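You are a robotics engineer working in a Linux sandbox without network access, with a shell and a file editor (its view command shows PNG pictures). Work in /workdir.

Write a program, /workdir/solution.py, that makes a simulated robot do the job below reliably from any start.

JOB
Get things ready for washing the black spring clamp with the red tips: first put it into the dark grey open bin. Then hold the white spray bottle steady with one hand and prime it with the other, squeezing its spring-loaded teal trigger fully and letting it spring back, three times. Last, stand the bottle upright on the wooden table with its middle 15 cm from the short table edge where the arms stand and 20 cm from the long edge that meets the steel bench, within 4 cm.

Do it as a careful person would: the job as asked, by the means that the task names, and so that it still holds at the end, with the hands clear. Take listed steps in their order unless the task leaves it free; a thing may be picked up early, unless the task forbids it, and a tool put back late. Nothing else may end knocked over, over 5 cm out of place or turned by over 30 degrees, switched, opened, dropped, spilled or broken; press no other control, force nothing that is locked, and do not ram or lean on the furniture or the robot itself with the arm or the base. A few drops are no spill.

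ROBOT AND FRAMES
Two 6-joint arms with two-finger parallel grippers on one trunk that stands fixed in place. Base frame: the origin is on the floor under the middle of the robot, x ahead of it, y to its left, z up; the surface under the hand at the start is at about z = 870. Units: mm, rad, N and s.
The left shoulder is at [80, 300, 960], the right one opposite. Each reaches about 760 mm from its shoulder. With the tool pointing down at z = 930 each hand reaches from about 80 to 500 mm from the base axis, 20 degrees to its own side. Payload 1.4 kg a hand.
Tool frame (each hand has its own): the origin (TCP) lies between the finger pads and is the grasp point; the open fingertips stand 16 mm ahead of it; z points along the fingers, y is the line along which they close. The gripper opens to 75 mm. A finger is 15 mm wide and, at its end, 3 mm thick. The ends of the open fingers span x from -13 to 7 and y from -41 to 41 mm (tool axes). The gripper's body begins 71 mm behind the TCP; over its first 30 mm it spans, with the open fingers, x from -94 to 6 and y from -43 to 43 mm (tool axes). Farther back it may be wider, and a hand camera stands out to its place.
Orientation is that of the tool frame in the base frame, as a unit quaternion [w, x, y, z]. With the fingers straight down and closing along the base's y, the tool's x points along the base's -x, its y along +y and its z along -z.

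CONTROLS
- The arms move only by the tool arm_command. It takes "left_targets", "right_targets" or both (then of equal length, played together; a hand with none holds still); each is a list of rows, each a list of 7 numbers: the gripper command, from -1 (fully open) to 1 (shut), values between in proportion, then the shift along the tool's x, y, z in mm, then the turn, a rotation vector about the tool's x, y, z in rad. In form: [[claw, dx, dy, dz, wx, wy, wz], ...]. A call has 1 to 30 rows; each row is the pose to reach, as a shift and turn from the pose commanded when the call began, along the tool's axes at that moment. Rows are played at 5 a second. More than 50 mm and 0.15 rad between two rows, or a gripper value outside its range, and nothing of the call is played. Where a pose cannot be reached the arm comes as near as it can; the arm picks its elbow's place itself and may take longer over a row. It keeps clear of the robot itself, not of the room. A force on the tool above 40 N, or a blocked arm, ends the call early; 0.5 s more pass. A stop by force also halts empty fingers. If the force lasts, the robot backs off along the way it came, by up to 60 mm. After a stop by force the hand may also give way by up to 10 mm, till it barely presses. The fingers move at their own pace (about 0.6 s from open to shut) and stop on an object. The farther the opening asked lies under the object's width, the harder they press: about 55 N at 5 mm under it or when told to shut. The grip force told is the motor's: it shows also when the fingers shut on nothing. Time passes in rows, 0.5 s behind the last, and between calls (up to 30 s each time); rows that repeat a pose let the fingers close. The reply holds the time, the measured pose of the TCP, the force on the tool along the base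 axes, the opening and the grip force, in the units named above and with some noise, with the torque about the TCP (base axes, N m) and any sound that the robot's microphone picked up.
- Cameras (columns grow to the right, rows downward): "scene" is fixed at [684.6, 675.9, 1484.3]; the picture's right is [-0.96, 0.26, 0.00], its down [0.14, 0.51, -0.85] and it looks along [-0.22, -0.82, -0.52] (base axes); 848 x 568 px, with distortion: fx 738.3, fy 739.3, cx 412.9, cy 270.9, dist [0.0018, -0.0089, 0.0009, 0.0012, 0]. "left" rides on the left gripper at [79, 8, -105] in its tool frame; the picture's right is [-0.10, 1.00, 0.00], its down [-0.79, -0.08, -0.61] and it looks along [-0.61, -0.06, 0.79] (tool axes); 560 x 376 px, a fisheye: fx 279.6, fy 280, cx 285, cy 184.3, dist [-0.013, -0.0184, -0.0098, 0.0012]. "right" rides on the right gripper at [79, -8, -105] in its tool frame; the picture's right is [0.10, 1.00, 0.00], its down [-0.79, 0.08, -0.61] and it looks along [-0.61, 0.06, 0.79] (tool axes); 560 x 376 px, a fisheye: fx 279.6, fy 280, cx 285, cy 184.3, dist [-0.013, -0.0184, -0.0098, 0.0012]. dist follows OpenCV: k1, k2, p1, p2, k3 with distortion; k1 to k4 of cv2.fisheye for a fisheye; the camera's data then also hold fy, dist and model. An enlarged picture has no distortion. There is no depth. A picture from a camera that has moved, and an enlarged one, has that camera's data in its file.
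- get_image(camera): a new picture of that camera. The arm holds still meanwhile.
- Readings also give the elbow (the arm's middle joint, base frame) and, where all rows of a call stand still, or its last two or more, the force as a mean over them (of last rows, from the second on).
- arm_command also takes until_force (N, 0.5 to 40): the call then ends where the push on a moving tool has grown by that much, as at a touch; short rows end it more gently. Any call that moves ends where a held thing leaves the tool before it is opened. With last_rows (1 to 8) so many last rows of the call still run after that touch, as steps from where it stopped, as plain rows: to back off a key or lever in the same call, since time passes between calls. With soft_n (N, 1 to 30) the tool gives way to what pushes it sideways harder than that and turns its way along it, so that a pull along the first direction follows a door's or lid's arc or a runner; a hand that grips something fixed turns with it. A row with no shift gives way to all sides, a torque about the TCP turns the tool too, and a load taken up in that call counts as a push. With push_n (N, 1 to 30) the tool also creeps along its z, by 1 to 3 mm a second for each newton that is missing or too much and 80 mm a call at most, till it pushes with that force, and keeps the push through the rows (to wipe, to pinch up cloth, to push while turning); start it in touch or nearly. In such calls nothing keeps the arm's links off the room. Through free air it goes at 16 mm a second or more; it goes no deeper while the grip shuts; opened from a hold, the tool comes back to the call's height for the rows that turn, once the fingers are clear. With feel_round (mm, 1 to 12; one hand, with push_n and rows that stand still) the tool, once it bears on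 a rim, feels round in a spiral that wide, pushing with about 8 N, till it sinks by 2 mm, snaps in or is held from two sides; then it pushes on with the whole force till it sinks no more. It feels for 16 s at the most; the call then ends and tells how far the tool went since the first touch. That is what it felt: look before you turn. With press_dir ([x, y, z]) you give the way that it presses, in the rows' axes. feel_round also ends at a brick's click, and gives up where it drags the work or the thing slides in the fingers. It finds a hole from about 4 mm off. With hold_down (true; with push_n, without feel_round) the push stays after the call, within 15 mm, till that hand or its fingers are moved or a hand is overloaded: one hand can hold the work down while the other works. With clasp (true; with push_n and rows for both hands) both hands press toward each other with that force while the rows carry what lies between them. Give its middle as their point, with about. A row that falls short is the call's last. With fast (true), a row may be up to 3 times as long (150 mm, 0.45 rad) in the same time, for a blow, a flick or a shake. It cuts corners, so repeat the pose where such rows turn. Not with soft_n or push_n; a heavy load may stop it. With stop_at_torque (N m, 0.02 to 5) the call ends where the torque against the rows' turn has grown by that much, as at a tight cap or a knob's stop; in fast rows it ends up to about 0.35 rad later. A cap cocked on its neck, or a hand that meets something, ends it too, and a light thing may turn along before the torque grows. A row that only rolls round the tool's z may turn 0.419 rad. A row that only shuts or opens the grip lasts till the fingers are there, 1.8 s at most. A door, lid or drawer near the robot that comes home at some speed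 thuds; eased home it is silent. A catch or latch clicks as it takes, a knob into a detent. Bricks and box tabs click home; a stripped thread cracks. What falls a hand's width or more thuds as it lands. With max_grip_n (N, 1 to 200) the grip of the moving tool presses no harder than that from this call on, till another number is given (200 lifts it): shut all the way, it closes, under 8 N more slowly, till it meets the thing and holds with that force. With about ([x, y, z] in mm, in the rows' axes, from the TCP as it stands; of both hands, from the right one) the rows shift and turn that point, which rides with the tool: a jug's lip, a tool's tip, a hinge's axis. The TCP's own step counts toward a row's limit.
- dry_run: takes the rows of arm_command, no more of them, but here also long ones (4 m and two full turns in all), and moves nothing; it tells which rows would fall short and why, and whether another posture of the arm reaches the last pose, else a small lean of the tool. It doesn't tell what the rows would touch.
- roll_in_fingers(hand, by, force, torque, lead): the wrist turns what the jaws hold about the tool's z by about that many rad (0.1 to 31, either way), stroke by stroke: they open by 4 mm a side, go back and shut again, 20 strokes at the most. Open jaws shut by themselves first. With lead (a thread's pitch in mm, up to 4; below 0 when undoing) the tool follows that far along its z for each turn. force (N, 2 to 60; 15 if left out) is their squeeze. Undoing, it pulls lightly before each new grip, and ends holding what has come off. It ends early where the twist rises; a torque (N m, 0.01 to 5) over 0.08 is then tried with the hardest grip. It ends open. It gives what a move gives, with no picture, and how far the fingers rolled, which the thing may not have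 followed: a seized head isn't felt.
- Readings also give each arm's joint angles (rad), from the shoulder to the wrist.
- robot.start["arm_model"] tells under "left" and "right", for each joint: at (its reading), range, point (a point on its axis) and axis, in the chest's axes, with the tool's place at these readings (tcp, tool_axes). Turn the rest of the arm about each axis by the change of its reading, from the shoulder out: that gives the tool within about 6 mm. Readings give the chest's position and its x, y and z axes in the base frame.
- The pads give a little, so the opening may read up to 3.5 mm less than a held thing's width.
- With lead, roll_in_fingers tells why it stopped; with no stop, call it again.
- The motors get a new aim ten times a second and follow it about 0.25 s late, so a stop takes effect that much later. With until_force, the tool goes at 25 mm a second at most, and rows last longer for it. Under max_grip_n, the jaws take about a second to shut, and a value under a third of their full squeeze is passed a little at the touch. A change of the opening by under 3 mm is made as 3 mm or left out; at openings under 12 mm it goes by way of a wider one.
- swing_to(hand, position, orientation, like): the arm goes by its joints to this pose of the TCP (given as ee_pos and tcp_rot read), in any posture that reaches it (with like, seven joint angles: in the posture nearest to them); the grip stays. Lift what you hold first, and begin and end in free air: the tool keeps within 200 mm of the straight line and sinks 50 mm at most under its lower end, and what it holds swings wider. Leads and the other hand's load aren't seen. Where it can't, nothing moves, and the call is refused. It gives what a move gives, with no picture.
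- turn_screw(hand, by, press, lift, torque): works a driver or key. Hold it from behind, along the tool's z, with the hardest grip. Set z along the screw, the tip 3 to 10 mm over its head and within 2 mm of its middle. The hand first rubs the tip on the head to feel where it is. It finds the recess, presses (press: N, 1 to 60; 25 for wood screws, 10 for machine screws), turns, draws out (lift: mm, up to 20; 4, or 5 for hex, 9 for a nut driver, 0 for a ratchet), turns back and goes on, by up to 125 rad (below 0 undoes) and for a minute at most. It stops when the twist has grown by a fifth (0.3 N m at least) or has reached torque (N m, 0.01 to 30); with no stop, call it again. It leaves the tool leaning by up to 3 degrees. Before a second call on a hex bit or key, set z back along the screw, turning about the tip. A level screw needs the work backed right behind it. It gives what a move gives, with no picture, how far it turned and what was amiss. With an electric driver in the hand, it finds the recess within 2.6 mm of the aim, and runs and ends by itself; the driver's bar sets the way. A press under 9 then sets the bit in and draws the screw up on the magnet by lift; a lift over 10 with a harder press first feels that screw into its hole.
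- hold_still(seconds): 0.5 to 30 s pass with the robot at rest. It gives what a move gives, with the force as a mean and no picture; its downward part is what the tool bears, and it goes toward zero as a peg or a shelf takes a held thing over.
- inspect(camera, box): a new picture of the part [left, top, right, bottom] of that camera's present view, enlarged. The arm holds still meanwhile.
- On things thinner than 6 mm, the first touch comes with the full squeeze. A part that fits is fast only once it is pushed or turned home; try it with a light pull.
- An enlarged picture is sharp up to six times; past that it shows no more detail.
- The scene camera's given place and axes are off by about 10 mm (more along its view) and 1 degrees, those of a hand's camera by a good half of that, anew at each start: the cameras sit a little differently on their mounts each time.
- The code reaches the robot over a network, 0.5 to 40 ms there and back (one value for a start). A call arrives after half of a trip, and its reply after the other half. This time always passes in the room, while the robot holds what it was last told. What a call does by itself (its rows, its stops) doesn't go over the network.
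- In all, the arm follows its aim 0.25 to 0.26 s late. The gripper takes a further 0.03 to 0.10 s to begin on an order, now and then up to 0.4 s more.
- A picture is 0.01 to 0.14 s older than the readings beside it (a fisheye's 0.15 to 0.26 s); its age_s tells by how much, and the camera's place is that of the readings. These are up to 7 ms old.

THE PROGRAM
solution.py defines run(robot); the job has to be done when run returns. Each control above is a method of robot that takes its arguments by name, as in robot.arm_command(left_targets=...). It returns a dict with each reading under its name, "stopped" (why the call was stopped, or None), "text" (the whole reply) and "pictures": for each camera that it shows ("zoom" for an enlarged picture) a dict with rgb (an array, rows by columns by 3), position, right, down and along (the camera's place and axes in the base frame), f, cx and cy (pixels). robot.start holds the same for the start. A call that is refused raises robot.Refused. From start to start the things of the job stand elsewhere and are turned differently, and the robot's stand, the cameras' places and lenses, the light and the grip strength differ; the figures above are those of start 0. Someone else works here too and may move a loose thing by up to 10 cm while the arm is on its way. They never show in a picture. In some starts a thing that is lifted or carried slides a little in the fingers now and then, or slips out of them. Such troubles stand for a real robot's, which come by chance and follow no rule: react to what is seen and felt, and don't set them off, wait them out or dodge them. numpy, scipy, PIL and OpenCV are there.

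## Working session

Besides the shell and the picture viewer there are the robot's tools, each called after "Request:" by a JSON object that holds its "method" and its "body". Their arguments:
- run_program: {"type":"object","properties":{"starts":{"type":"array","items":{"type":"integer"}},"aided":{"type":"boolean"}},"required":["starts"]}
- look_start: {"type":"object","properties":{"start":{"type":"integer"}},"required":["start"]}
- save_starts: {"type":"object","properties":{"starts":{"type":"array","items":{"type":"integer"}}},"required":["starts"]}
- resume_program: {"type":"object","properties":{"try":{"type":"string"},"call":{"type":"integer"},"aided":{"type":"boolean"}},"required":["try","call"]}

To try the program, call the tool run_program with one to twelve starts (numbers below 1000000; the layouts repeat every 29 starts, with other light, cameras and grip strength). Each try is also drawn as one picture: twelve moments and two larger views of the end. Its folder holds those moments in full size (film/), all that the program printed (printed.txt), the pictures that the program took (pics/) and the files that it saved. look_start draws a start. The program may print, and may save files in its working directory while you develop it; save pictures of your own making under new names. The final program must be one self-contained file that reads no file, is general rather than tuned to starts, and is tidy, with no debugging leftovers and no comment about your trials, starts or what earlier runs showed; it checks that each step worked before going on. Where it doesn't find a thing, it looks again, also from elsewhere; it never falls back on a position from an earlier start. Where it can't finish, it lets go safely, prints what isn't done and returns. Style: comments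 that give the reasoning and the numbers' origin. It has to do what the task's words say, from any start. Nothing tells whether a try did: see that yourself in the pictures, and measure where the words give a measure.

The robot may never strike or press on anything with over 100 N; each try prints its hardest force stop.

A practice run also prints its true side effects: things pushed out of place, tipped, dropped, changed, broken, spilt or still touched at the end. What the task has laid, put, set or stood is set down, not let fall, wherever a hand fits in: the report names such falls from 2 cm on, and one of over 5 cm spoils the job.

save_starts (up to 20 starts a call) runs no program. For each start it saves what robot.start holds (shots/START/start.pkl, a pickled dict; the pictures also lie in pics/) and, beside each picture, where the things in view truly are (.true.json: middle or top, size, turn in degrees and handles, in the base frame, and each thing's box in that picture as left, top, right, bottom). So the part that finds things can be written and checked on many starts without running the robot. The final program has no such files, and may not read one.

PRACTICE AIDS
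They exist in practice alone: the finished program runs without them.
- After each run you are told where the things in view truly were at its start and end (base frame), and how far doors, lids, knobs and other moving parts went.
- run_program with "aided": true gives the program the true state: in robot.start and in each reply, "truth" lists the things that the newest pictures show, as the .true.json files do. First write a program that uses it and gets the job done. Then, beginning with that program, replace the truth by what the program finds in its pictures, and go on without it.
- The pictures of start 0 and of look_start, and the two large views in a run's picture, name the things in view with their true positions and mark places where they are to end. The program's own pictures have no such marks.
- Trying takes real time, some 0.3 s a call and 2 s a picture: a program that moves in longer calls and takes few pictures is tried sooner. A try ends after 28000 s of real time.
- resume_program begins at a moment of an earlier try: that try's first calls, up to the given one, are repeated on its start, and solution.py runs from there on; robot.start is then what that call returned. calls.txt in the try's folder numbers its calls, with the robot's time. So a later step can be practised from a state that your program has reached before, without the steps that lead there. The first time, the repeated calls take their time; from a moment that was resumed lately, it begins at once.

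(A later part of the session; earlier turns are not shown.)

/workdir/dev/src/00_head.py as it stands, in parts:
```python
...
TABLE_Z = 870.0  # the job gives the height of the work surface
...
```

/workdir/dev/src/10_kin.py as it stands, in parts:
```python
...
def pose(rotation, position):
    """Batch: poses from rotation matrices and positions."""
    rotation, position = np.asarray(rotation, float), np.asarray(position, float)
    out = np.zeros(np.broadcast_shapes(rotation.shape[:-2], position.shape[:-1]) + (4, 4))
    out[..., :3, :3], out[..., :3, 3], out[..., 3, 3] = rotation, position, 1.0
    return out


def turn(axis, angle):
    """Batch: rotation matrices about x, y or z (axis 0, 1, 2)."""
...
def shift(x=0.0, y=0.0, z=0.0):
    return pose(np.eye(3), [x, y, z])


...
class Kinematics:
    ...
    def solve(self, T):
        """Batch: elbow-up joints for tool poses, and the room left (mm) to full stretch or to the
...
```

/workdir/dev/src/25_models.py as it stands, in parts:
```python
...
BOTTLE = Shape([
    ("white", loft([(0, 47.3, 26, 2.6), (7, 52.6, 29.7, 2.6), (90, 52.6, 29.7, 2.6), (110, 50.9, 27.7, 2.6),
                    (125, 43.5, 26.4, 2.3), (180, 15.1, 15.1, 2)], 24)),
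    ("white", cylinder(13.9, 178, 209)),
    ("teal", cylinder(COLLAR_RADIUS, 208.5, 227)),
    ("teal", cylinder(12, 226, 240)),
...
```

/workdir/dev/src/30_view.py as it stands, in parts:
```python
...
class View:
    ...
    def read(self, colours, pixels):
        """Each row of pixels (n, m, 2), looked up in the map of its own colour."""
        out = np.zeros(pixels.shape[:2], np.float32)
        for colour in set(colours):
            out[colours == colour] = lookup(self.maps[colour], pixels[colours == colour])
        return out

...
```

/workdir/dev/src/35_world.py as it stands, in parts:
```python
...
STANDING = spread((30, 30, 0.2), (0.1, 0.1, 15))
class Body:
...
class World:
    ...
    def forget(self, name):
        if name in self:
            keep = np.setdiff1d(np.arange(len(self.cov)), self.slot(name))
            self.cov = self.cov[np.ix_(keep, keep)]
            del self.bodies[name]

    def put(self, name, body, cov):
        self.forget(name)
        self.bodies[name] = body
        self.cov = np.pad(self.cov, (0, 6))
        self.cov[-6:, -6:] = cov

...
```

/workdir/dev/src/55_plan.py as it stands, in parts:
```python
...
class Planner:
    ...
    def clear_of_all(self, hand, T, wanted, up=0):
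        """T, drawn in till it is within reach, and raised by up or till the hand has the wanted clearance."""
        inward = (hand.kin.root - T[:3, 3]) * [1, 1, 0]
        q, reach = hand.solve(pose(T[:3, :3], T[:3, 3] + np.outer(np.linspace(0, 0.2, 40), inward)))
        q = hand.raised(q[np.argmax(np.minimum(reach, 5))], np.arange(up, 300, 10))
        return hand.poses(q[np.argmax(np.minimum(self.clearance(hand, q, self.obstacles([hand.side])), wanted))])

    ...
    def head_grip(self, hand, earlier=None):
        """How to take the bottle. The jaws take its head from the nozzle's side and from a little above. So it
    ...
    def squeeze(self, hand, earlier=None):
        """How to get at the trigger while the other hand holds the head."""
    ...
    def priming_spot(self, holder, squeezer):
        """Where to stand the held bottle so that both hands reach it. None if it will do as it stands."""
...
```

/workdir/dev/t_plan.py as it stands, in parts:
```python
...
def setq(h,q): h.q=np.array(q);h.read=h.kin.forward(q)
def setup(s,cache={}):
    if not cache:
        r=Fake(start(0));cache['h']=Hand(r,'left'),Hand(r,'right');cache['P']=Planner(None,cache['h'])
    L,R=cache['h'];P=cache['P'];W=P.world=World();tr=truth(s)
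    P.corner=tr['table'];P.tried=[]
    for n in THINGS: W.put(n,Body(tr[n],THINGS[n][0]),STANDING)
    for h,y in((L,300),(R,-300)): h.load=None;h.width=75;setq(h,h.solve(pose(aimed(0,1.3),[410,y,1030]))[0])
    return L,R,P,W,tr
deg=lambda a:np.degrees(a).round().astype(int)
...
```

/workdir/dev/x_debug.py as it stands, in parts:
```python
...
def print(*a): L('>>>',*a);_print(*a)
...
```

Request:
{"method": "run_program", "body": {"starts": [145,146,147,148,149,150,151,152,153,154]}}

```text
start 145: the program ran to its end; ended at 274 s after 119 calls; force stops 0; side effects: none; picture: runs/048_start145/film.png
truly, at the start (base frame, mm): spring clamp middle [675.0, 61.0, 879.0], turned 20.0 degrees; parts bin middle [515.0, -19.0, 910.0], turned 97.0 degrees; spray bottle middle [668.0, -170.0, 1005.0], turned 0.0 degrees; spray bottle trigger middle [631.0, -170.0, 1095.0], turned to -0.0 degrees (shut 0.0, open 20.0); work table middle [2000.0, 90.0, 435.0], turned 0.0 degrees; hold-down block middle [560.0, 145.0, 900.0], turned 10.0 degrees; routing jig middle [570.0, 505.0, 895.0], turned -2.0 degrees; hold-down block middle [750.0, 230.0, 900.0], turned 170.0 degrees; wood screw middle [812.0, -285.0, 873.0], turned 30.0 degrees; hex key middle [819.0, -386.0, 872.0], turned 0.0 degrees; hex nut middle [820.0, -320.0, 874.0], turned 20.0 degrees; hex nut middle [817.0, -250.0, 874.0], turned 0.0 degrees; parts tub middle [795.0, 120.0, 895.0], turned 3.0 degrees; wood screw middle [825.0, -410.0, 873.0], turned 4.0 degrees
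truly, at the end (base frame, mm): spring clamp middle [528.0, -16.0, 883.0], turned 4.0 degrees; parts bin middle [515.0, -19.0, 910.0], turned 97.0 degrees; spray bottle middle [588.0, -255.0, 1005.0], turned 2.0 degrees; spray bottle trigger middle [551.0, -257.0, 1095.0], turned to -0.0 degrees (shut 0.0, open 20.0); work table middle [2000.0, 90.0, 435.0], turned 0.0 degrees; hold-down block middle [560.0, 145.0, 900.0], turned 10.0 degrees; routing jig middle [570.0, 505.0, 895.0], turned -2.0 degrees; hold-down block middle [750.0, 230.0, 900.0], turned 170.0 degrees; wood screw middle [812.0, -285.0, 873.0], turned 30.0 degrees; hex nut middle [817.0, -250.0, 874.0], turned 0.0 degrees; hex nut middle [820.0, -320.0, 874.0], turned 20.0 degrees; hex key middle [819.0, -386.0, 872.0], turned 0.0 degrees
truly, parts that move: spray bottle trigger turns from 0 (shut) to 20 (open) degrees: -0 at the start, -0 to 20 on the way, -0 at the end
Trouble: stopped in row 9 (left hand): the held thing left the tool; the commanded pose is now the measured one.
Done: the clamp is in the bin, and the bottle is primed and stands in its place.

start 146: the program ran to its end; ended at 215 s after 89 calls; force stops 0; side effects: none; picture: runs/048_start146/film.png
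truly, at the start (base frame, mm): spring clamp middle [691.0, 160.0, 879.0], turned 80.0 degrees; parts bin middle [625.0, 18.0, 910.0], turned -92.0 degrees; spray bottle middle [668.0, -120.0, 1005.0], turned 0.0 degrees; spray bottle trigger middle [631.0, -120.0, 1095.0], turned to -0.0 degrees (shut 0.0, open 20.0); work table middle [2000.0, 140.0, 435.0], turned 0.0 degrees; hold-down block middle [560.0, 165.0, 900.0], turned 10.0 degrees; routing jig middle [570.0, 555.0, 895.0], turned -2.0 degrees; hold-down block middle [750.0, 250.0, 900.0], turned 170.0 degrees; hex key middle [819.0, -336.0, 872.0], turned 0.0 degrees; wood screw middle [812.0, -235.0, 873.0], turned 30.0 degrees; parts tub middle [795.0, 140.0, 895.0], turned 3.0 degrees; hex nut middle [820.0, -270.0, 874.0], turned 20.0 degrees; hex nut middle [817.0, -200.0, 874.0], turned 0.0 degrees; wood screw middle [825.0, -360.0, 873.0], turned 4.0 degrees
truly, at the end (base frame, mm): spring clamp middle [641.0, 18.0, 883.0], turned 2.0 degrees; parts bin middle [623.0, 18.0, 910.0], turned -92.0 degrees; spray bottle middle [609.0, -209.0, 1005.0], turned 1.0 degrees; spray bottle trigger middle [572.0, -209.0, 1095.0], turned to -0.0 degrees (shut 0.0, open 20.0); work table middle [2000.0, 140.0, 435.0], turned 0.0 degrees; hold-down block middle [560.0, 165.0, 900.0], turned 10.0 degrees; routing jig middle [570.0, 555.0, 895.0], turned -2.0 degrees; hold-down block middle [750.0, 250.0, 900.0], turned 170.0 degrees; hex key middle [819.0, -336.0, 872.0], turned 0.0 degrees; wood screw middle [812.0, -235.0, 873.0], turned 30.0 degrees; hex nut middle [820.0, -270.0, 874.0], turned 20.0 degrees; hex nut middle [817.0, -200.0, 874.0], turned 0.0 degrees
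truly, parts that move: spray bottle trigger turns from 0 (shut) to 20 (open) degrees: -0 at the start, -0 to 20 on the way, -0 at the end
Done: the clamp is in the bin, and the bottle is primed and stands in its place.

start 147: the program ran to its end; ended at 223 s after 91 calls; force stops 0; side effects: none; picture: runs/048_start147/film.png
truly, at the start (base frame, mm): spring clamp middle [739.0, 220.0, 879.0], turned 80.0 degrees; parts bin middle [655.0, 3.0, 910.0], turned 5.0 degrees; spray bottle middle [668.0, -120.0, 1005.0], turned 0.0 degrees; spray bottle trigger middle [631.0, -120.0, 1095.0], turned to -0.0 degrees (shut 0.0, open 20.0); work table middle [2000.0, 140.0, 435.0], turned 0.0 degrees; hold-down block middle [608.0, 225.0, 900.0], turned 10.0 degrees; routing jig middle [570.0, 555.0, 895.0], turned -2.0 degrees; hold-down block middle [798.0, 310.0, 900.0], turned 170.0 degrees; wood screw middle [812.0, -235.0, 873.0], turned 30.0 degrees; hex nut middle [820.0, -270.0, 874.0], turned 20.0 degrees; hex nut middle [817.0, -200.0, 874.0], turned 0.0 degrees; wood screw middle [825.0, -360.0, 873.0], turned 4.0 degrees
truly, at the end (base frame, mm): spring clamp middle [654.0, 3.0, 883.0], turned 85.0 degrees; parts bin middle [655.0, 3.0, 910.0], turned 5.0 degrees; spray bottle middle [592.0, -201.0, 1005.0], turned 3.0 degrees; spray bottle trigger middle [556.0, -203.0, 1095.0], turned to -0.0 degrees (shut 0.0, open 20.0); work table middle [2000.0, 140.0, 435.0], turned 0.0 degrees; hold-down block middle [608.0, 225.0, 900.0], turned 10.0 degrees; routing jig middle [570.0, 555.0, 895.0], turned -2.0 degrees; hold-down block middle [798.0, 310.0, 900.0], turned 170.0 degrees; hex key middle [819.0, -336.0, 872.0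], turned 0.0 degrees; wood screw middle [812.0, -235.0, 873.0], turned 30.0 degrees; hex nut middle [820.0, -270.0, 874.0], turned 20.0 degrees; hex nut middle [817.0, -200.0, 874.0], turned 0.0 degrees; wood screw middle [825.0, -360.0, 873.0], turned 4.0 degrees
truly, parts that move: spray bottle trigger turns from 0 (shut) to 20 (open) degrees: -0 at the start, -0 to 20 on the way, -0 at the end
Done: the clamp is in the bin, and the bottle is primed and stands in its place.

start 148: the program ran to its end; ended at 328 s after 137 calls; force stops 0; side effects: none; picture: runs/048_start148/film.png
truly, at the start (base frame, mm): spring clamp middle [691.0, 270.0, 879.0], turned 80.0 degrees; parts bin middle [563.0, 101.0, 910.0], turned -136.0 degrees; spray bottle middle [668.0, -120.0, 1005.0], turned 0.0 degrees; spray bottle trigger middle [631.0, -120.0, 1095.0], turned to -0.0 degrees (shut 0.0, open 20.0); work table middle [2000.0, 140.0, 435.0], turned 0.0 degrees; hold-down block middle [560.0, 275.0, 900.0], turned 10.0 degrees; routing jig middle [570.0, 555.0, 895.0], turned -2.0 degrees; hold-down block middle [750.0, 360.0, 900.0], turned 170.0 degrees; parts tub middle [795.0, 250.0, 895.0], turned 3.0 degrees; hex key middle [819.0, -336.0, 872.0], turned 0.0 degrees; wood screw middle [812.0, -235.0, 873.0], turned 30.0 degrees; hex nut middle [820.0, -270.0, 874.0], turned 20.0 degrees; hex nut middle [817.0, -200.0, 874.0], turned 0.0 degrees
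truly, at the end (base frame, mm): spring clamp middle [572.0, 96.0, 883.0], turned 137.0 degrees; parts bin middle [563.0, 101.0, 910.0], turned -136.0 degrees; spray bottle middle [595.0, -188.0, 1005.0], turned 8.0 degrees; spray bottle trigger middle [558.0, -193.0, 1095.0], turned to -0.0 degrees (shut 0.0, open 20.0); work table middle [2000.0, 140.0, 435.0], turned 0.0 degrees; hold-down block middle [560.0, 275.0, 900.0], turned 10.0 degrees; routing jig middle [570.0, 555.0, 895.0], turned -2.0 degrees; hold-down block middle [750.0, 360.0, 900.0], turned 170.0 degrees; parts tub middle [804.0, 247.0, 895.0], turned -1.0 degrees; hex key middle [819.0, -336.0, 872.0], turned 0.0 degrees; wood screw middle [812.0, -235.0, 873.0], turned 30.0 degrees; hex nut middle [820.0, -270.0, 874.0], turned 20.0 degrees; hex nut middle [817.0, -200.0, 874.0], turned 0.0 degrees; wood screw middle [825.0, -360.0, 873.0], turned 4.0 degrees
truly, parts that move: spray bottle trigger turns from 0 (shut) to 20 (open) degrees: -0 at the start, -0 to 20 on the way, -0 at the end
Trouble: stopped in row 11 (left hand): the held thing left the tool; the commanded pose is now the measured one.
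Trouble: stopped in row 8 (left hand): the held thing left the tool; the commanded pose is now the measured one.
Done: the clamp is in the bin, and the bottle is primed and stands in its place.

start 149: the program ran to its end; ended at 207 s after 87 calls; force stops 0; side effects: none; picture: runs/048_start149/film.png
truly, at the start (base frame, mm): spring clamp middle [741.0, 270.0, 879.0], turned 80.0 degrees; parts bin middle [674.0, 130.0, 910.0], turned 3.0 degrees; spray bottle middle [668.0, -70.0, 1005.0], turned 0.0 degrees; spray bottle trigger middle [631.0, -70.0, 1095.0], turned to -0.0 degrees (shut 0.0, open 20.0); work table middle [2000.0, 190.0, 435.0], turned 0.0 degrees; hold-down block middle [610.0, 275.0, 900.0], turned 10.0 degrees; routing jig middle [570.0, 605.0, 895.0], turned -2.0 degrees; hold-down block middle [800.0, 360.0, 900.0], turned 170.0 degrees; hex key middle [819.0, -286.0, 872.0], turned 0.0 degrees; hex nut middle [820.0, -220.0, 874.0], turned 20.0 degrees; wood screw middle [812.0, -185.0, 873.0], turned 30.0 degrees; hex nut middle [817.0, -150.0, 874.0], turned 0.0 degrees; parts tub middle [845.0, 250.0, 895.0], turned 3.0 degrees
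truly, at the end (base frame, mm): spring clamp middle [681.0, 116.0, 883.0], turned 91.0 degrees; parts bin middle [675.0, 130.0, 910.0], turned 3.0 degrees; spray bottle middle [595.0, -150.0, 1005.0], turned 2.0 degrees; spray bottle trigger middle [558.0, -152.0, 1095.0], turned to -0.0 degrees (shut 0.0, open 20.0); work table middle [2000.0, 190.0, 435.0], turned 0.0 degrees; hold-down block middle [610.0, 275.0, 900.0], turned 10.0 degrees; routing jig middle [570.0, 605.0, 895.0], turned -2.0 degrees; hold-down block middle [800.0, 360.0, 900.0], turned 170.0 degrees; hex key middle [819.0, -286.0, 872.0], turned 0.0 degrees; wood screw middle [825.0, -310.0, 873.0], turned 4.0 degrees; hex nut middle [820.0, -220.0, 874.0], turned 20.0 degrees
truly, parts that move: spray bottle trigger turns from 0 (shut) to 20 (open) degrees: -0 at the start, -0 to 20 on the way, -0 at the end
Done: the clamp is in the bin, and the bottle is primed and stands in its place.

start 150: the program ran to its end; ended at 414 s after 131 calls; force stops 0; side effects: none; picture: runs/048_start150/film.png
truly, at the start (base frame, mm): spring clamp middle [697.0, 165.0, 879.0], turned 166.0 degrees; parts bin middle [609.0, -32.0, 910.0], turned 153.0 degrees; spray bottle middle [668.0, -170.0, 1005.0], turned 0.0 degrees; spray bottle trigger middle [631.0, -170.0, 1095.0], turned to -0.0 degrees (shut 0.0, open 20.0); work table middle [2000.0, 90.0, 435.0], turned 0.0 degrees; hold-down block middle [560.0, 200.0, 900.0], turned 10.0 degrees; routing jig middle [570.0, 505.0, 895.0], turned -2.0 degrees; hold-down block middle [750.0, 285.0, 900.0], turned 170.0 degrees; parts tub middle [795.0, 175.0, 895.0], turned 3.0 degrees; hex nut middle [817.0, -250.0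, 874.0], turned 0.0 degrees
truly, at the end (base frame, mm): spring clamp middle [603.0, -39.0, 883.0], turned 60.0 degrees; parts bin middle [609.0, -32.0, 910.0], turned 153.0 degrees; spray bottle middle [605.0, -247.0, 1005.0], turned 3.0 degrees; spray bottle trigger middle [568.0, -249.0, 1095.0], turned to -0.0 degrees (shut 0.0, open 20.0); work table middle [2000.0, 90.0, 435.0], turned 0.0 degrees; hold-down block middle [560.0, 200.0, 900.0], turned 10.0 degrees; routing jig middle [570.0, 505.0, 895.0], turned -2.0 degrees; hold-down block middle [751.0, 287.0, 900.0], turned 168.0 degrees; wood screw middle [812.0, -285.0, 873.0], turned 30.0 degrees; parts tub middle [795.0, 175.0, 895.0], turned 3.0 degrees; hex nut middle [817.0, -250.0, 874.0], turned 0.0 degrees; hex key middle [819.0, -386.0, 872.0], turned 0.0 degrees; hex nut middle [820.0, -320.0, 874.0], turned 20.0 degrees
truly, parts that move: spray bottle trigger turns from 0 (shut) to 20 (open) degrees: -0 at the start, -0 to 20 on the way, -0 at the end
Done: the clamp is in the bin, and the bottle is primed and stands in its place.

start 151: the program ran to its end; ended at 365 s after 156 calls; force stops 0; side effects: none; picture: runs/048_start151/film.png
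truly, at the start (base frame, mm): spring clamp middle [749.0, 220.0, 879.0], turned 80.0 degrees; parts bin middle [705.0, 44.0, 910.0], turned 99.0 degrees; spray bottle middle [668.0, -120.0, 1005.0], turned 0.0 degrees; spray bottle trigger middle [631.0, -120.0, 1095.0], turned to -0.0 degrees (shut 0.0, open 20.0); work table middle [2000.0, 140.0, 435.0], turned 0.0 degrees; hold-down block middle [618.0, 225.0, 900.0], turned 10.0 degrees; routing jig middle [570.0, 555.0, 895.0], turned -2.0 degrees; hold-down block middle [808.0, 310.0, 900.0], turned 170.0 degrees; hex key middle [819.0, -336.0, 872.0], turned 0.0 degrees; wood screw middle [812.0, -235.0, 873.0], turned 30.0 degrees; hex nut middle [820.0, -270.0, 874.0], turned 20.0 degrees; hex nut middle [817.0, -200.0, 874.0], turned 0.0 degrees; wood screw middle [825.0, -360.0, 873.0], turned 4.0 degrees
truly, at the end (base frame, mm): spring clamp middle [703.0, 32.0, 883.0], turned 118.0 degrees; parts bin middle [706.0, 44.0, 910.0], turned 99.0 degrees; spray bottle middle [598.0, -124.0, 1005.0], turned 7.0 degrees; spray bottle trigger middle [562.0, -128.0, 1095.0], turned to -0.0 degrees (shut 0.0, open 20.0); work table middle [2000.0, 140.0, 435.0], turned 0.0 degrees; hold-down block middle [618.0, 225.0, 900.0], turned 10.0 degrees; routing jig middle [570.0, 555.0, 895.0], turned -2.0 degrees; hold-down block middle [808.0, 310.0, 900.0], turned 170.0 degrees; hex key middle [819.0, -336.0, 872.0], turned 0.0 degrees; wood screw middle [812.0, -235.0, 873.0], turned 30.0 degrees; hex nut middle [820.0, -270.0, 874.0], turned 20.0 degrees
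truly, parts that move: spray bottle trigger turns from 0 (shut) to 20 (open) degrees: -0 at the start, -0 to -0 on the way, -0 at the end
Trouble: the left arm cannot reach that far.
Trouble: the left arm cannot reach that far.
Trouble: the left arm cannot reach that far.
Trouble: the left arm cannot reach that far.
Trouble: the left arm cannot reach that far.
Trouble: the left arm cannot reach that far.
Trouble: the left arm cannot reach that far.
Not done: priming the bottle; standing the bottle in its place.

start 152: the program ran to its end; ended at 247 s after 101 calls; force stops 0; side effects: none; picture: runs/048_start152/film.png
truly, at the start (base frame, mm): spring clamp middle [747.0, 220.0, 879.0], turned 80.0 degrees; parts bin middle [699.0, 10.0, 910.0], turned -2.0 degrees; spray bottle middle [668.0, -120.0, 1005.0], turned 0.0 degrees; spray bottle trigger middle [631.0, -120.0, 1095.0], turned to -0.0 degrees (shut 0.0, open 20.0); work table middle [2000.0, 140.0, 435.0], turned 0.0 degrees; hold-down block middle [616.0, 225.0, 900.0], turned 10.0 degrees; routing jig middle [570.0, 555.0, 895.0], turned -2.0 degrees; hold-down block middle [806.0, 310.0, 900.0], turned 170.0 degrees; hex key middle [819.0, -336.0, 872.0], turned 0.0 degrees; wood screw middle [812.0, -235.0, 873.0], turned 30.0 degrees; hex nut middle [820.0, -270.0, 874.0], turned 20.0 degrees; hex nut middle [817.0, -200.0, 874.0], turned 0.0 degrees; wood screw middle [825.0, -360.0, 873.0], turned 4.0 degrees
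truly, at the end (base frame, mm): parts bin middle [704.0, 9.0, 910.0], turned -1.0 degrees; spray bottle middle [601.0, -198.0, 1005.0], turned 5.0 degrees; spray bottle trigger middle [565.0, -201.0, 1095.0], turned to -0.0 degrees (shut 0.0, open 20.0); work table middle [2000.0, 140.0, 435.0], turned 0.0 degrees; hold-down block middle [616.0, 225.0, 900.0], turned 10.0 degrees; routing jig middle [570.0, 555.0, 895.0], turned -2.0 degrees; hold-down block middle [806.0, 310.0, 900.0], turned 170.0 degrees; hex key middle [819.0, -336.0, 872.0], turned 0.0 degrees; wood screw middle [812.0, -235.0, 873.0], turned 30.0 degrees; hex nut middle [820.0, -270.0, 874.0], turned 20.0 degrees; wood screw middle [825.0, -360.0, 873.0], turned 4.0 degrees
truly, parts that move: spray bottle trigger turns from 0 (shut) to 20 (open) degrees: -0 at the start, -0 to 20 on the way, -0 at the end
Trouble: the clamp does not show in the bin.
Done: the clamp is in the bin, and the bottle is primed and stands in its place.

start 153: the program ran to its end; ended at 213 s after 86 calls; force stops 0; side effects: none; picture: runs/048_start153/film.png
truly, at the start (base frame, mm): spring clamp middle [720.0, 220.0, 879.0], turned 80.0 degrees; parts bin middle [533.0, 10.0, 910.0], turned -82.0 degrees; spray bottle middle [668.0, -120.0, 1005.0], turned 0.0 degrees; spray bottle trigger middle [631.0, -120.0, 1095.0], turned to -0.0 degrees (shut 0.0, open 20.0); work table middle [2000.0, 140.0, 435.0], turned 0.0 degrees; hold-down block middle [589.0, 225.0, 900.0], turned 10.0 degrees; routing jig middle [570.0, 555.0, 895.0], turned -2.0 degrees; hold-down block middle [779.0, 310.0, 900.0], turned 170.0 degrees; hex key middle [819.0, -336.0, 872.0], turned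 0.0 degrees; wood screw middle [812.0, -235.0, 873.0], turned 30.0 degrees; hex nut middle [820.0, -270.0, 874.0], turned 20.0 degrees; hex nut middle [817.0, -200.0, 874.0], turned 0.0 degrees; wood screw middle [825.0, -360.0, 873.0], turned 4.0 degrees; parts tub middle [824.0, 200.0, 895.0], turned 3.0 degrees
truly, at the end (base frame, mm): spring clamp middle [519.0, 8.0, 883.0], turned 8.0 degrees; parts bin middle [533.0, 10.0, 910.0], turned -82.0 degrees; spray bottle middle [603.0, -201.0, 1005.0], turned 6.0 degrees; spray bottle trigger middle [566.0, -205.0, 1095.0], turned to -0.0 degrees (shut 0.0, open 20.0); work table middle [2000.0, 140.0, 435.0], turned 0.0 degrees; hold-down block middle [589.0, 225.0, 900.0], turned 10.0 degrees; routing jig middle [570.0, 555.0, 895.0], turned -2.0 degrees; hold-down block middle [779.0, 310.0, 900.0], turned 170.0 degrees; hex key middle [819.0, -336.0, 872.0], turned 0.0 degrees; wood screw middle [812.0, -235.0, 873.0], turned 30.0 degrees; hex nut middle [820.0, -270.0, 874.0], turned 20.0 degrees
truly, parts that move: spray bottle trigger turns from 0 (shut) to 20 (open) degrees: -0 at the start, -0 to 20 on the way, -0 at the end
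Done: the clamp is in the bin, and the bottle is primed and stands in its place.

start 154: the program ran to its end; ended at 231 s after 94 calls; force stops 0; side effects: none; picture: runs/048_start154/film.png
truly, at the start (base frame, mm): spring clamp middle [741.0, 264.0, 879.0], turned 80.0 degrees; parts bin middle [575.0, 37.0, 910.0], turned -129.0 degrees; spray bottle middle [718.0, -120.0, 1005.0], turned 0.0 degrees; spray bottle trigger middle [681.0, -120.0, 1095.0], turned to -0.0 degrees (shut 0.0, open 20.0); work table middle [2050.0, 140.0, 435.0], turned 0.0 degrees; hold-down block middle [610.0, 269.0, 900.0], turned 10.0 degrees; routing jig middle [620.0, 555.0, 895.0], turned -2.0 degrees; hold-down block middle [800.0, 354.0, 900.0], turned 170.0 degrees
truly, at the end (base frame, mm): spring clamp middle [587.0, 21.0, 883.0], turned 140.0 degrees; parts bin middle [575.0, 37.0, 910.0], turned -129.0 degrees; spray bottle middle [647.0, -205.0, 1005.0], turned 6.0 degrees; spray bottle trigger middle [611.0, -209.0, 1095.0], turned to -0.0 degrees (shut 0.0, open 20.0); work table middle [2050.0, 140.0, 435.0], turned 0.0 degrees; hold-down block middle [610.0, 269.0, 900.0], turned 10.0 degrees; routing jig middle [620.0, 555.0, 895.0], turned -2.0 degrees; hold-down block middle [800.0, 354.0, 900.0], turned 170.0 degrees
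truly, parts that move: spray bottle trigger turns from 0 (shut) to 20 (open) degrees: -0 at the start, -0 to 20 on the way, -0 at the end
Done: the clamp is in the bin, and the bottle is primed and stands in its place.
```

```bash
cd /workdir; ls runs/048_start151 runs/048_start151/pics | head -20; cut -c1-150 runs/048_start151/calls.txt | sed -n 55,100p
```

```text
runs/048_start151:
calls.txt
film
film.png
pics
printed.txt
solution.py

runs/048_start151/pics:
000_left.json
000_left.png
000_right.json
000_right.png
000_scene.json
000_scene.png
001_scene.json
001_scene.png
008_right.json
008_right.png
012_left.json
55 134.4 s arm_command
56 134.4 s get_image
57 137.2 s arm_command
58 137.2 s get_image
59 142.8 s arm_command
60 144.7 s arm_command
61 146.4 s arm_command
62 149.9 s arm_command
63 150.0 s get_image
64 153.4 s arm_command
65 157.8 s arm_command
66 157.8 s get_image
67 161.0 s arm_command
68 165.4 s arm_command
69 165.4 s get_image
70 167.6 s arm_command
71 167.6 s get_image
72 170.3 s arm_command
73 170.3 s get_image
74 175.8 s arm_command
75 177.7 s arm_command
76 180.7 s arm_command
77 184.2 s arm_command
78 184.2 s get_image
79 187.6 s arm_command
80 192.0 s arm_command
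81 192.0 s get_image
82 195.3 s arm_command
83 199.8 s arm_command
84 199.8 s get_image
85 201.9 s arm_command
86 201.9 s get_image
87 204.7 s arm_command
88 204.7 s get_image
89 210.2 s arm_command
90 212.1 s arm_command
91 215.2 s arm_command
92 218.7 s arm_command
93 218.7 s get_image
94 222.2 s arm_command
95 226.5 s arm_command
96 226.6 s get_image
97 229.9 s arm_command
98 234.4 s arm_command
99 234.4 s get_image
100 236.5 s arm_command
```

View /workdir/runs/048_start152/film.png

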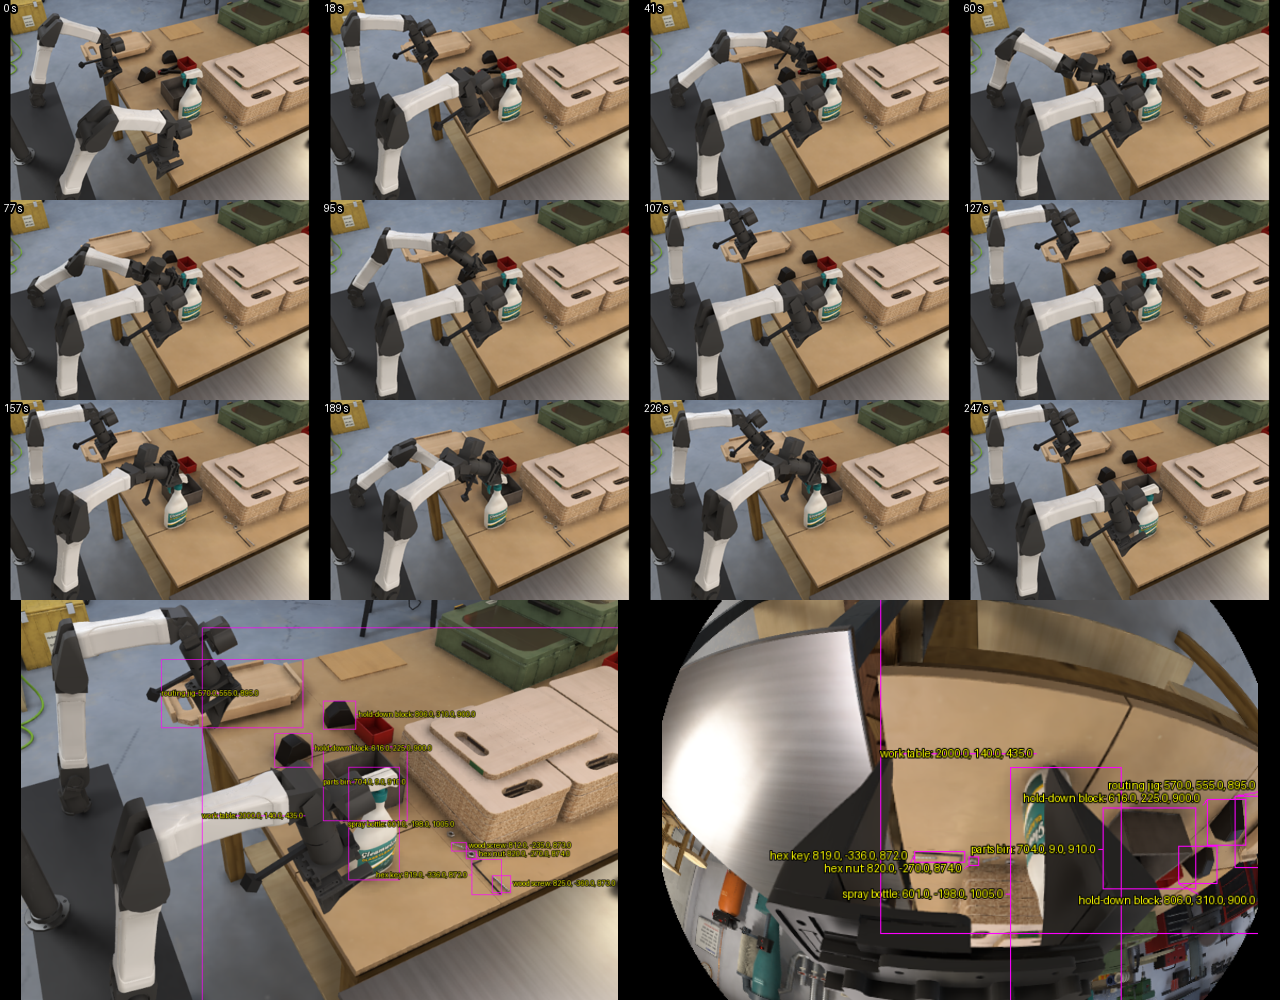

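```bash
cd /workdir; ls runs/048_start152/pics/*.png | xargs -n1 basename | tr '\n' ' '; cat runs/048_start152/printed.txt; ls dev/*.py | tr '\n' ' '; cat dev/mont.py; cat dev/t_near.py | head -40; cat runs/048_start151/pics/071_*.json
```

```text
000_left.png 000_right.png 000_scene.png 001_scene.png 008_right.png 012_left.png 016_left.png 018_left.png 025_left.png 029_left.png 032_left.png 033_left.png 035_left.png 037_left.png 044_left.png 048_scene.png 052_left.png 053_scene.png 058_scene.png 059_scene.png 064_left.png 071_right.png 073_right.png 075_right.png 084_right.png 087_right.png 089_right.png 091_right.png 099_left.png 101_left.png 103_left.png 125_right.png 127_scene.png Trouble: the clamp does not show in the bin.
Done: the clamp is in the bin, and the bottle is primed and stands in its place.
dev/cal.py dev/ed.py dev/fitfinger.py dev/fitshape.py dev/handviews.py dev/hops.py dev/lib.py dev/mk_loads.py dev/mont.py dev/nudges.py dev/proto.py dev/res.py dev/slips.py dev/sol_034.py dev/strokes.py dev/t_align.py dev/t_bottle.py dev/t_drag.py dev/t_drag14.py dev/t_err.py dev/t_grid14.py dev/t_hand.py dev/t_joints.py dev/t_lay.py dev/t_load.py dev/t_load2.py dev/t_look.py dev/t_map14.py dev/t_map14b.py dev/t_maps.py dev/t_moved.py dev/t_near.py dev/t_plan.py dev/t_scene.py dev/t_sites.py dev/t_table.py dev/t_wood.py dev/u.py dev/x_debug.py dev/x_fall.py dev/x_lift.py dev/x_model.py dev/x_table.py import sys
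from PIL import Image
# usage: mont.py out cols scale files...
out,cols,sc=sys.argv[1],int(sys.argv[2]),float(sys.argv[3])
ims=[Image.open(f).convert('RGB') for f in sys.argv[4:]]
ims=[i.resize((int(i.width*sc),int(i.height*sc)),Image.LANCZOS) for i in ims]
w=max(i.width for i in ims);h=max(i.height for i in ims)
M=Image.new('RGB',(w*cols,h*((len(ims)+cols-1)//cols)))
for k,i in enumerate(ims): M.paste(i,((k%cols)*w,(k//cols)*h))
M.save(out)
# replay single left-hand pictures of run 040_start43 against a world from the scene camera
exec(open('/workdir/dev/lib.py').read())
D='/workdir/runs/040_start43/pics/'
st=start(43)
class R:
    start=st;nxt=None
    def get_image(s,camera): return {'pictures':{camera:s.nxt[camera]}}
r=R();hands=Hand(r,'left'),Hand(r,'right');S=Sight(r,hands);l=hands[0]
told=inverse(l.read)@camera_pose(st['pictures']['left'])
def setleft(p,w):
    l.read=camera_pose(p)@inverse(told);l.q=l.kin.solve(l.read)[0];l.width=w
r.nxt={'scene':load(D+'001_scene.png') if os.path.exists(D+'001_scene.png') else st['pictures']['scene']} if (os:=__import__('os')) else 0
S.look()
p=load(D+'012_left.png');setleft(p,75);r.nxt['left']=p;S.look(l)
sc=sorted(glob.glob(D+'*_scene.png'))
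# a scene picture with both hands parked, clamp at its last place
l.read=lookout(410,300);l.q=l.kin.solve(l.read)[0]
r.nxt['scene']=load(D+[f[-13:] for f in sc if int(f[-13:-10])>=132][0]);S.look();S.look()
print({n:S.world[n][:2,3].round() for n in S.world.things()},np.degrees(yaw_of(S.world['clamp'])).round())
S.world.forget('left');snap=S.world.snapshot();c0=S.world['clamp'];known=set(S.known)
_look=Sight.look
ims=[]
for n,w in ((107,69),(111,69),(119,69),(123,69),(136,69),(145,69),(148,69),(156,69),(160,69),(168,69),(172,69),(181,69),(190,69),(197,69),(200,69)):
    S.world.restore(snap);S.known=set(known)
    p=load(D+'%03d_left.png'%n);setleft(p,w);r.nxt['left']=p
    l.error=np.r_[6,1,1,np.radians([-1.2,-.4,1.1])]
    S.world.put('left',Body(l.T),spread(2.5,.7))
    S.look=lambda *a,**k:None
    v,sh=_look(S,l,'clamp');W=S.world
    print(n,'z%.0f'%l.T[2,3],' '.join('%s%s %.0f/%d'%(k[:2],'' if k in sh else '?',100*x[0],x[1]) for k in W.things() for x in [W.support(v,k)] if x[1]),'err',l.error[:3].round(),np.degrees(l.error[3:]).round(1),'clamp %.0f'%gap(c0,W['clamp'])[0])
{"position": [381.8, -150.4, 1152.7], "right": [-0.164, 0.9838, -0.0731], "down": [-0.2188, 0.036, 0.9752], "along": [0.9619, 0.1759, 0.2092], "f": 279.6, "cx": 285.0, "cy": 184.3, "fy": 280.0, "dist": [-0.013, -0.0184, -0.0098, 0.0012], "model": "fisheye", "age_s": 0.22}
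```

```bash
cd /workdir; P=runs/048_start152/pics; python3 dev/mont.py /tmp/a.png 3 0.8 $P/044_left.png $P/052_left.png $P/064_left.png; P=runs/048_start151/pics; ls $P/*.png | xargs -n1 basename | tr '\n' ' '; cat dev/lib.py
```

```text
000_left.png 000_right.png 000_scene.png 001_scene.png 008_right.png 012_left.png 016_left.png 018_left.png 022_left.png 026_left.png 029_left.png 030_left.png 032_left.png 033_left.png 038_left.png 042_scene.png 047_left.png 054_right.png 056_right.png 059_right.png 068_right.png 071_right.png 073_right.png 075_right.png 081_scene.png 084_scene.png 087_right.png 090_right.png 092_right.png 098_scene.png 101_scene.png 104_right.png 106_right.png 109_right.png 115_scene.png 118_scene.png 121_right.png 123_right.png 126_right.png 132_scene.png 135_scene.png 138_right.png 140_right.png 142_right.png 148_scene.png 151_scene.png 154_right.png 156_right.png 158_right.png 164_scene.png 167_scene.png 170_right.png 172_right.png 174_right.png 180_scene.png 183_scene.png import sys,glob,time;sys.path.insert(0,'/workdir/dev')
from u import *
for _f in sorted(glob.glob('/workdir/dev/src/[0-9]*.py')): exec(compile(open(_f).read(),_f,'exec'))
def start(s): return pickle.load(open(f'/workdir/shots/{s}/start.pkl','rb'))
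def truth(s):
    T={}
    for k in (s%29,s%29+29):
      for c in ['left','right','scene']:
        try: L=json.load(open(f'/workdir/shots/{k}/pics/000_{c}.true.json'))['things']
        except FileNotFoundError: continue
        for x in L: T[(x['name'],tuple(x['centre']))]=x
    out={}
    for t in T.values():
        c=t['centre'];y=np.radians(t.get('yaw',0))
        if t['name']=='spring clamp': out['clamp']=on_table(c[0],c[1],y)
        if t['name']=='parts bin': out['bin']=on_table(c[0],c[1],y)
        if t['name']=='parts tub' and c[0]<1000: out['tub']=on_table(c[0],c[1],y)
        if t['name']=='spray bottle': out['bottle']=on_table(c[0]+1.5,c[1],y+np.pi)
        if t['name']=='work table': out['table']=on_table(c[0]-1550,c[1]-540,0)
        if t['name']=='hold-down block' and c[0]<1000: out['block1' if t['yaw']<90 else 'block2']=on_table(c[0],c[1],y)
    if 'tub' not in out and 'block2' in out: out['tub']=on_table(out['block2'][0,3]+45,out['block2'][1,3]-110,np.radians(3))
    if 'block2' not in out and 'block1' in out: out['block2']=on_table(out['block1'][0,3]+190,out['block1'][1,3]+85,np.radians(170))
    if 'tub' not in out: out['tub']=on_table(out['block2'][0,3]+45,out['block2'][1,3]-110,np.radians(3))
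    return out
def overlay(W,view,scale=1,names=None):
    im=cv2.resize(view.picture['rgb'],None,fx=scale,fy=scale,interpolation=cv2.INTER_CUBIC).copy()
    for n in names or W.things():
        X,N,C=W.contour(view,n)
        if not len(X): continue
        o,h,px=view.edges(X,N,C,4);uv=view.project(X)[0]
        for p,g in zip(uv,(h>0)&(abs(o)<np.maximum(1.5*px,2))):
            cv2.circle(im,tuple(((p+.5)*scale*8-4).astype(int)),6,(0,255,0) if g else (255,0,255),-1,cv2.LINE_AA,3)
    return im
```

View /tmp/a.png

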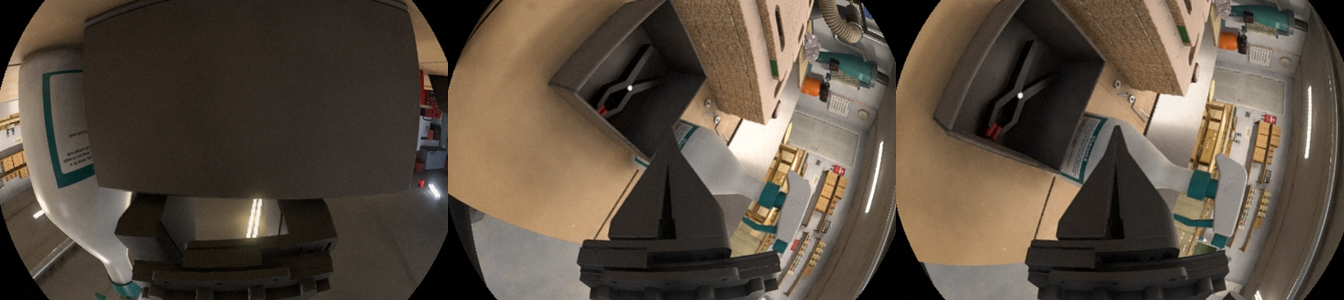

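```bash
cd /workdir; export OMP_NUM_THREADS=1; cat >> dev/lib.py <<'EOF'
def on_table(x,y,yaw): return pose(turn(2,yaw),[x,y,TABLE_Z])
EOF
cat dev/t_plan.py | head -30; cat dev/t_bottle.py; cat dev/u.py
```

```text
exec(open('/workdir/dev/lib.py').read())
class Fake:
    def __init__(s,st): s.start=st
def setq(h,q): h.q=np.array(q);h.read=h.kin.forward(q)
def setup(s,cache={}):
    if not cache:
        r=Fake(start(0));cache['h']=Hand(r,'left'),Hand(r,'right');cache['P']=Planner(None,cache['h'])
    L,R=cache['h'];P=cache['P'];W=P.world=World();tr=truth(s)
    P.corner=tr['table'];P.tried=[]
    for n in THINGS: W.put(n,Body(tr[n],THINGS[n][0]),STANDING)
    for h,y in((L,300),(R,-300)): h.load=None;h.width=75;setq(h,h.solve(pose(aimed(0,1.3),[410,y,1030]))[0])
    return L,R,P,W,tr
deg=lambda a:np.degrees(a).round().astype(int)
if __name__=='__main__':
  for s in map(int,sys.argv[2:]):
    L,R,P,W,tr=setup(s);o=f'{s:2d} '
    if 'c' in sys.argv[1]:
        t=time.time();c,T,op,ch=P.pinch(L);o+=f'pinch {c:.0f} site{ch[0]} {deg(ch[2])} reach {L.solve(T)[1]:.0f} room {P.room(T[None],op,P.obstacles(L,["clamp"]))[0]:.0f} {time.time()-t:.1f}s | '
        G=inverse(T)@W['clamp'];W.forget('clamp');L.load=(CLAMP,G)
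        t=time.time();c,T,f,ch=P.release(L,op-14);o+=f'rel {c:.0f} fall {f:.0f} h {ch[2]:.0f} {deg(ch[3:])} reach {L.solve(T)[1]:.0f} room {P.room(T[None],op-14,P.obstacles(L))[0]:.0f} {time.time()-t:.1f}s | ';L.load=None
    if 'b' in sys.argv[1]:
        W.forget('clamp');t=time.time();c,T,ch=P.head_grip(R);o+=f'grip {c:.0f} {deg(ch[:2])} {ch[2]:.0f} reach {R.solve(T)[1]:.0f} {time.time()-t:.1f}s | '
        setq(R,R.solve(T)[0]);R.width=22;R.load=(BOTTLE,inverse(pose(aimed(np.pi,ch[1]),[ch[2],0,254])@shift(5,0,-5)));W.forget('bottle');goal=apply(tr['table'],np.array([150,200,0.]))
        t=time.time();c,S,dip=P.priming_spot(R,L,tr['table'],goal);o+=f'spot {c:.0f} {(S-tr["table"])[:2,3].round()} {deg(wrap(yaw_of(S)-np.pi))} dip {deg(dip)} {time.time()-t:.1f}s last {deg(wrap(yaw_of(P.last_spot(R,tr["table"],goal))-np.pi))}'
    print(o,flush=True)
exec(open('/workdir/dev/t_plan.py').read().split("if __name__")[0])
for s in range(29):
    L,R,P,W,tr=setup(s);W.forget('clamp');o=f'{s}:'
    g=P.head_grip(R);setq(R,R.solve(g.pose)[0]);R.width=24;o+=f' g{g.cost:.0f}'
    p=P.priming_spot(R,L)
    if p:
        o+=f' spot{p.cost:.0f}';W.put('bottle',Body(p.pose,BOTTLE),STANDING);g=P.head_grip(R);setq(R,R.solve(g.pose)[0]);o+=f' g{g.cost:.0f}'
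    o+=f' sq{P.squeeze(L).cost:.0f} last{P.last_spot(R).cost:.0f}'
    print(o,end=' | ' if s%3<2 else '\n',flush=True)
import numpy as np, json, cv2, pickle
from scipy.spatial.transform import Rotation as Rot
np.set_printoptions(precision=2,suppress=True,linewidth=160)
def load(path):
    p=json.load(open(path.replace('.png','.json')))
    for k in ('position','right','down','along'): p[k]=np.array(p[k],float)
    p['rgb']=cv2.imread(path)[:,:,::-1].copy()
    return p
def project(p,X):
    X=np.asarray(X,float)
    R=np.array([p['right'],p['down'],p['along']])
    c=(X-p['position'])@R.T
    fx=p['f'];fy=p.get('fy',fx)
    if p.get('model')=='fisheye':
        r=np.hypot(c[...,0],c[...,1]);th=np.arctan2(r,c[...,2]);k=p['dist']
        t2=th*th;td=th*(1+t2*(k[0]+t2*(k[1]+t2*(k[2]+t2*k[3]))))
        s=td/np.maximum(r,1e-9);x=c[...,0]*s;y=c[...,1]*s
    else:
        x=c[...,0]/c[...,2];y=c[...,1]/c[...,2]
        if 'dist' in p:
            k1,k2,p1,p2,k3=p['dist'];r2=x*x+y*y;s=1+r2*(k1+r2*(k2+r2*k3))
            x,y=x*s+2*p1*x*y+p2*(r2+2*x*x),y*s+p1*(r2+2*y*y)+2*p2*x*y
    return np.stack([fx*x+p['cx'],fy*y+p['cy']],-1)
def rectify(p,o,ex,ey,xr,yr,s=4,grid=10):
    xs=np.arange(xr[0],xr[1],1/s);ys=np.arange(yr[1],yr[0],-1/s)
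    X=np.asarray(o,float)+xs[None,:,None]*np.asarray(ex,float)+ys[:,None,None]*np.asarray(ey,float)
    uv=project(p,X).astype(np.float32)
    im=cv2.remap(p['rgb'],uv[...,0],uv[...,1],cv2.INTER_LINEAR)
    im=(255*(im/255.)**0.7).astype(np.uint8)
    if grid:
        ov=im.copy()
        for x in range(int(np.ceil(xr[0]/grid))*grid,xr[1],grid):
            u=int((x-xr[0])*s);cv2.line(ov,(u,0),(u,im.shape[0]),(255,255,0) if x else (255,0,0),1)
        for y in range(int(np.ceil(yr[0]/grid))*grid,yr[1],grid):
            v=int((yr[1]-y)*s);cv2.line(ov,(0,v),(im.shape[1],v),(255,255,0) if y else (255,0,0),1)
        im=cv2.addWeighted(im,.7,ov,.3,0)
        for x in range(int(np.ceil(xr[0]/grid))*grid,xr[1],grid):
            if x%(2*grid)==0: cv2.putText(im,str(x),(int((x-xr[0])*s)-10,12),0,.4,(0,255,255),1)
        for y in range(int(np.ceil(yr[0]/grid))*grid,yr[1],grid):
            if y%(2*grid)==0: cv2.putText(im,str(y),(2,int((yr[1]-y)*s)+4),0,.4,(0,255,255),1)
    return im
def hcat(ims):
    h=max(i.shape[0] for i in ims)
    return np.hstack([np.pad(i,((0,h-i.shape[0]),(0,4),(0,0))) for i in ims])
def vcat(ims):
    w=max(i.shape[1] for i in ims)
    return np.vstack([np.pad(i,((0,4),(0,w-i.shape[1]),(0,0))) for i in ims])
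def save(f,im): cv2.imwrite(f,np.ascontiguousarray(im[:,:,::-1]))
```

```bash
cd /workdir; export OMP_NUM_THREADS=1; cat > dev/t_151.py <<'EOF'
exec(open('/workdir/dev/t_plan.py').read().split("if __name__")[0])
L,R,P,W,tr=setup(151%29);W.forget('clamp')
print(deg(L.kin.low),deg(L.kin.high))
W.put('bottle',Body(on_table(599.5,-124,np.radians(187)),BOTTLE),STANDING)
g=P.head_grip(R);setq(R,R.solve(g.pose)[0]);R.width=24
print('spot',P.priming_spot(R,L))
rng=np.random.default_rng(0)
for k in range(8):
    L.error=np.r_[rng.normal(0,5,3),np.radians(rng.normal(0,2.5,3))]*(k>0)
    p=P.squeeze(L);o=f'sq {p.cost:.0f} {p.choice}'
    for back in (120,60,30,0):
        q,room=L.solve(p.pose@shift(z=-back));o+=f' | {room:.0f}'
        if back==120: o+=str(deg(q))
    T=P.clear_of_all(L,p.pose@shift(z=-120),25);q,room=L.solve(T);print(o,'station',deg(q),round(room))
EOF
python3 dev/t_151.py; P=runs/048_start151; python3 dev/mont.py /tmp/a.png 3 0.7 $P/pics/068_right.png $P/pics/075_right.png $P/pics/081_scene.png
```

```text
[-173  -88   14  -88  -88 -118] [148 118 175  88  88 118]
spot None
sq 1 [-0.3] | 9[-16  54  81 -83  62 -35] | 36 | 49 | 34 station [-16  54  81 -83  62 -35] 9
sq 1 [-0.3] | 22[-16  51  85 -77  63 -29] | 47 | 58 | 42 station [-16  51  85 -77  63 -29] 22
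sq 1 [-0.3] | 25[-16  55  77 -75  62 -31] | 52 | 39 | 23 station [-16  55  77 -75  62 -31] 25
sq 1 [-0.3] | 2[-16  55  81 -87  60 -41] | 29 | 43 | 35 station [-16  55  80 -87  60 -41] 2
sq 1 [-0.3] | 17[-16  52  84 -80  64 -31] | 43 | 55 | 39 station [-16  52  84 -80  64 -31] 17
sq 1 [-0.3] | 4[-16  56  78 -86  62 -38] | 32 | 43 | 28 station [-16  56  78 -86  62 -38] 4
sq 1 [-0.3] | -4[-16  58  77 -90  62 -46] | 26 | 41 | 29 station [-16  58  77 -90  62 -46] -4
sq 1 [-0.3] | -11[-16  56  81 -93  66 -40] | 19 | 33 | 38 station [-16  56  81 -93  66 -40] -10
```

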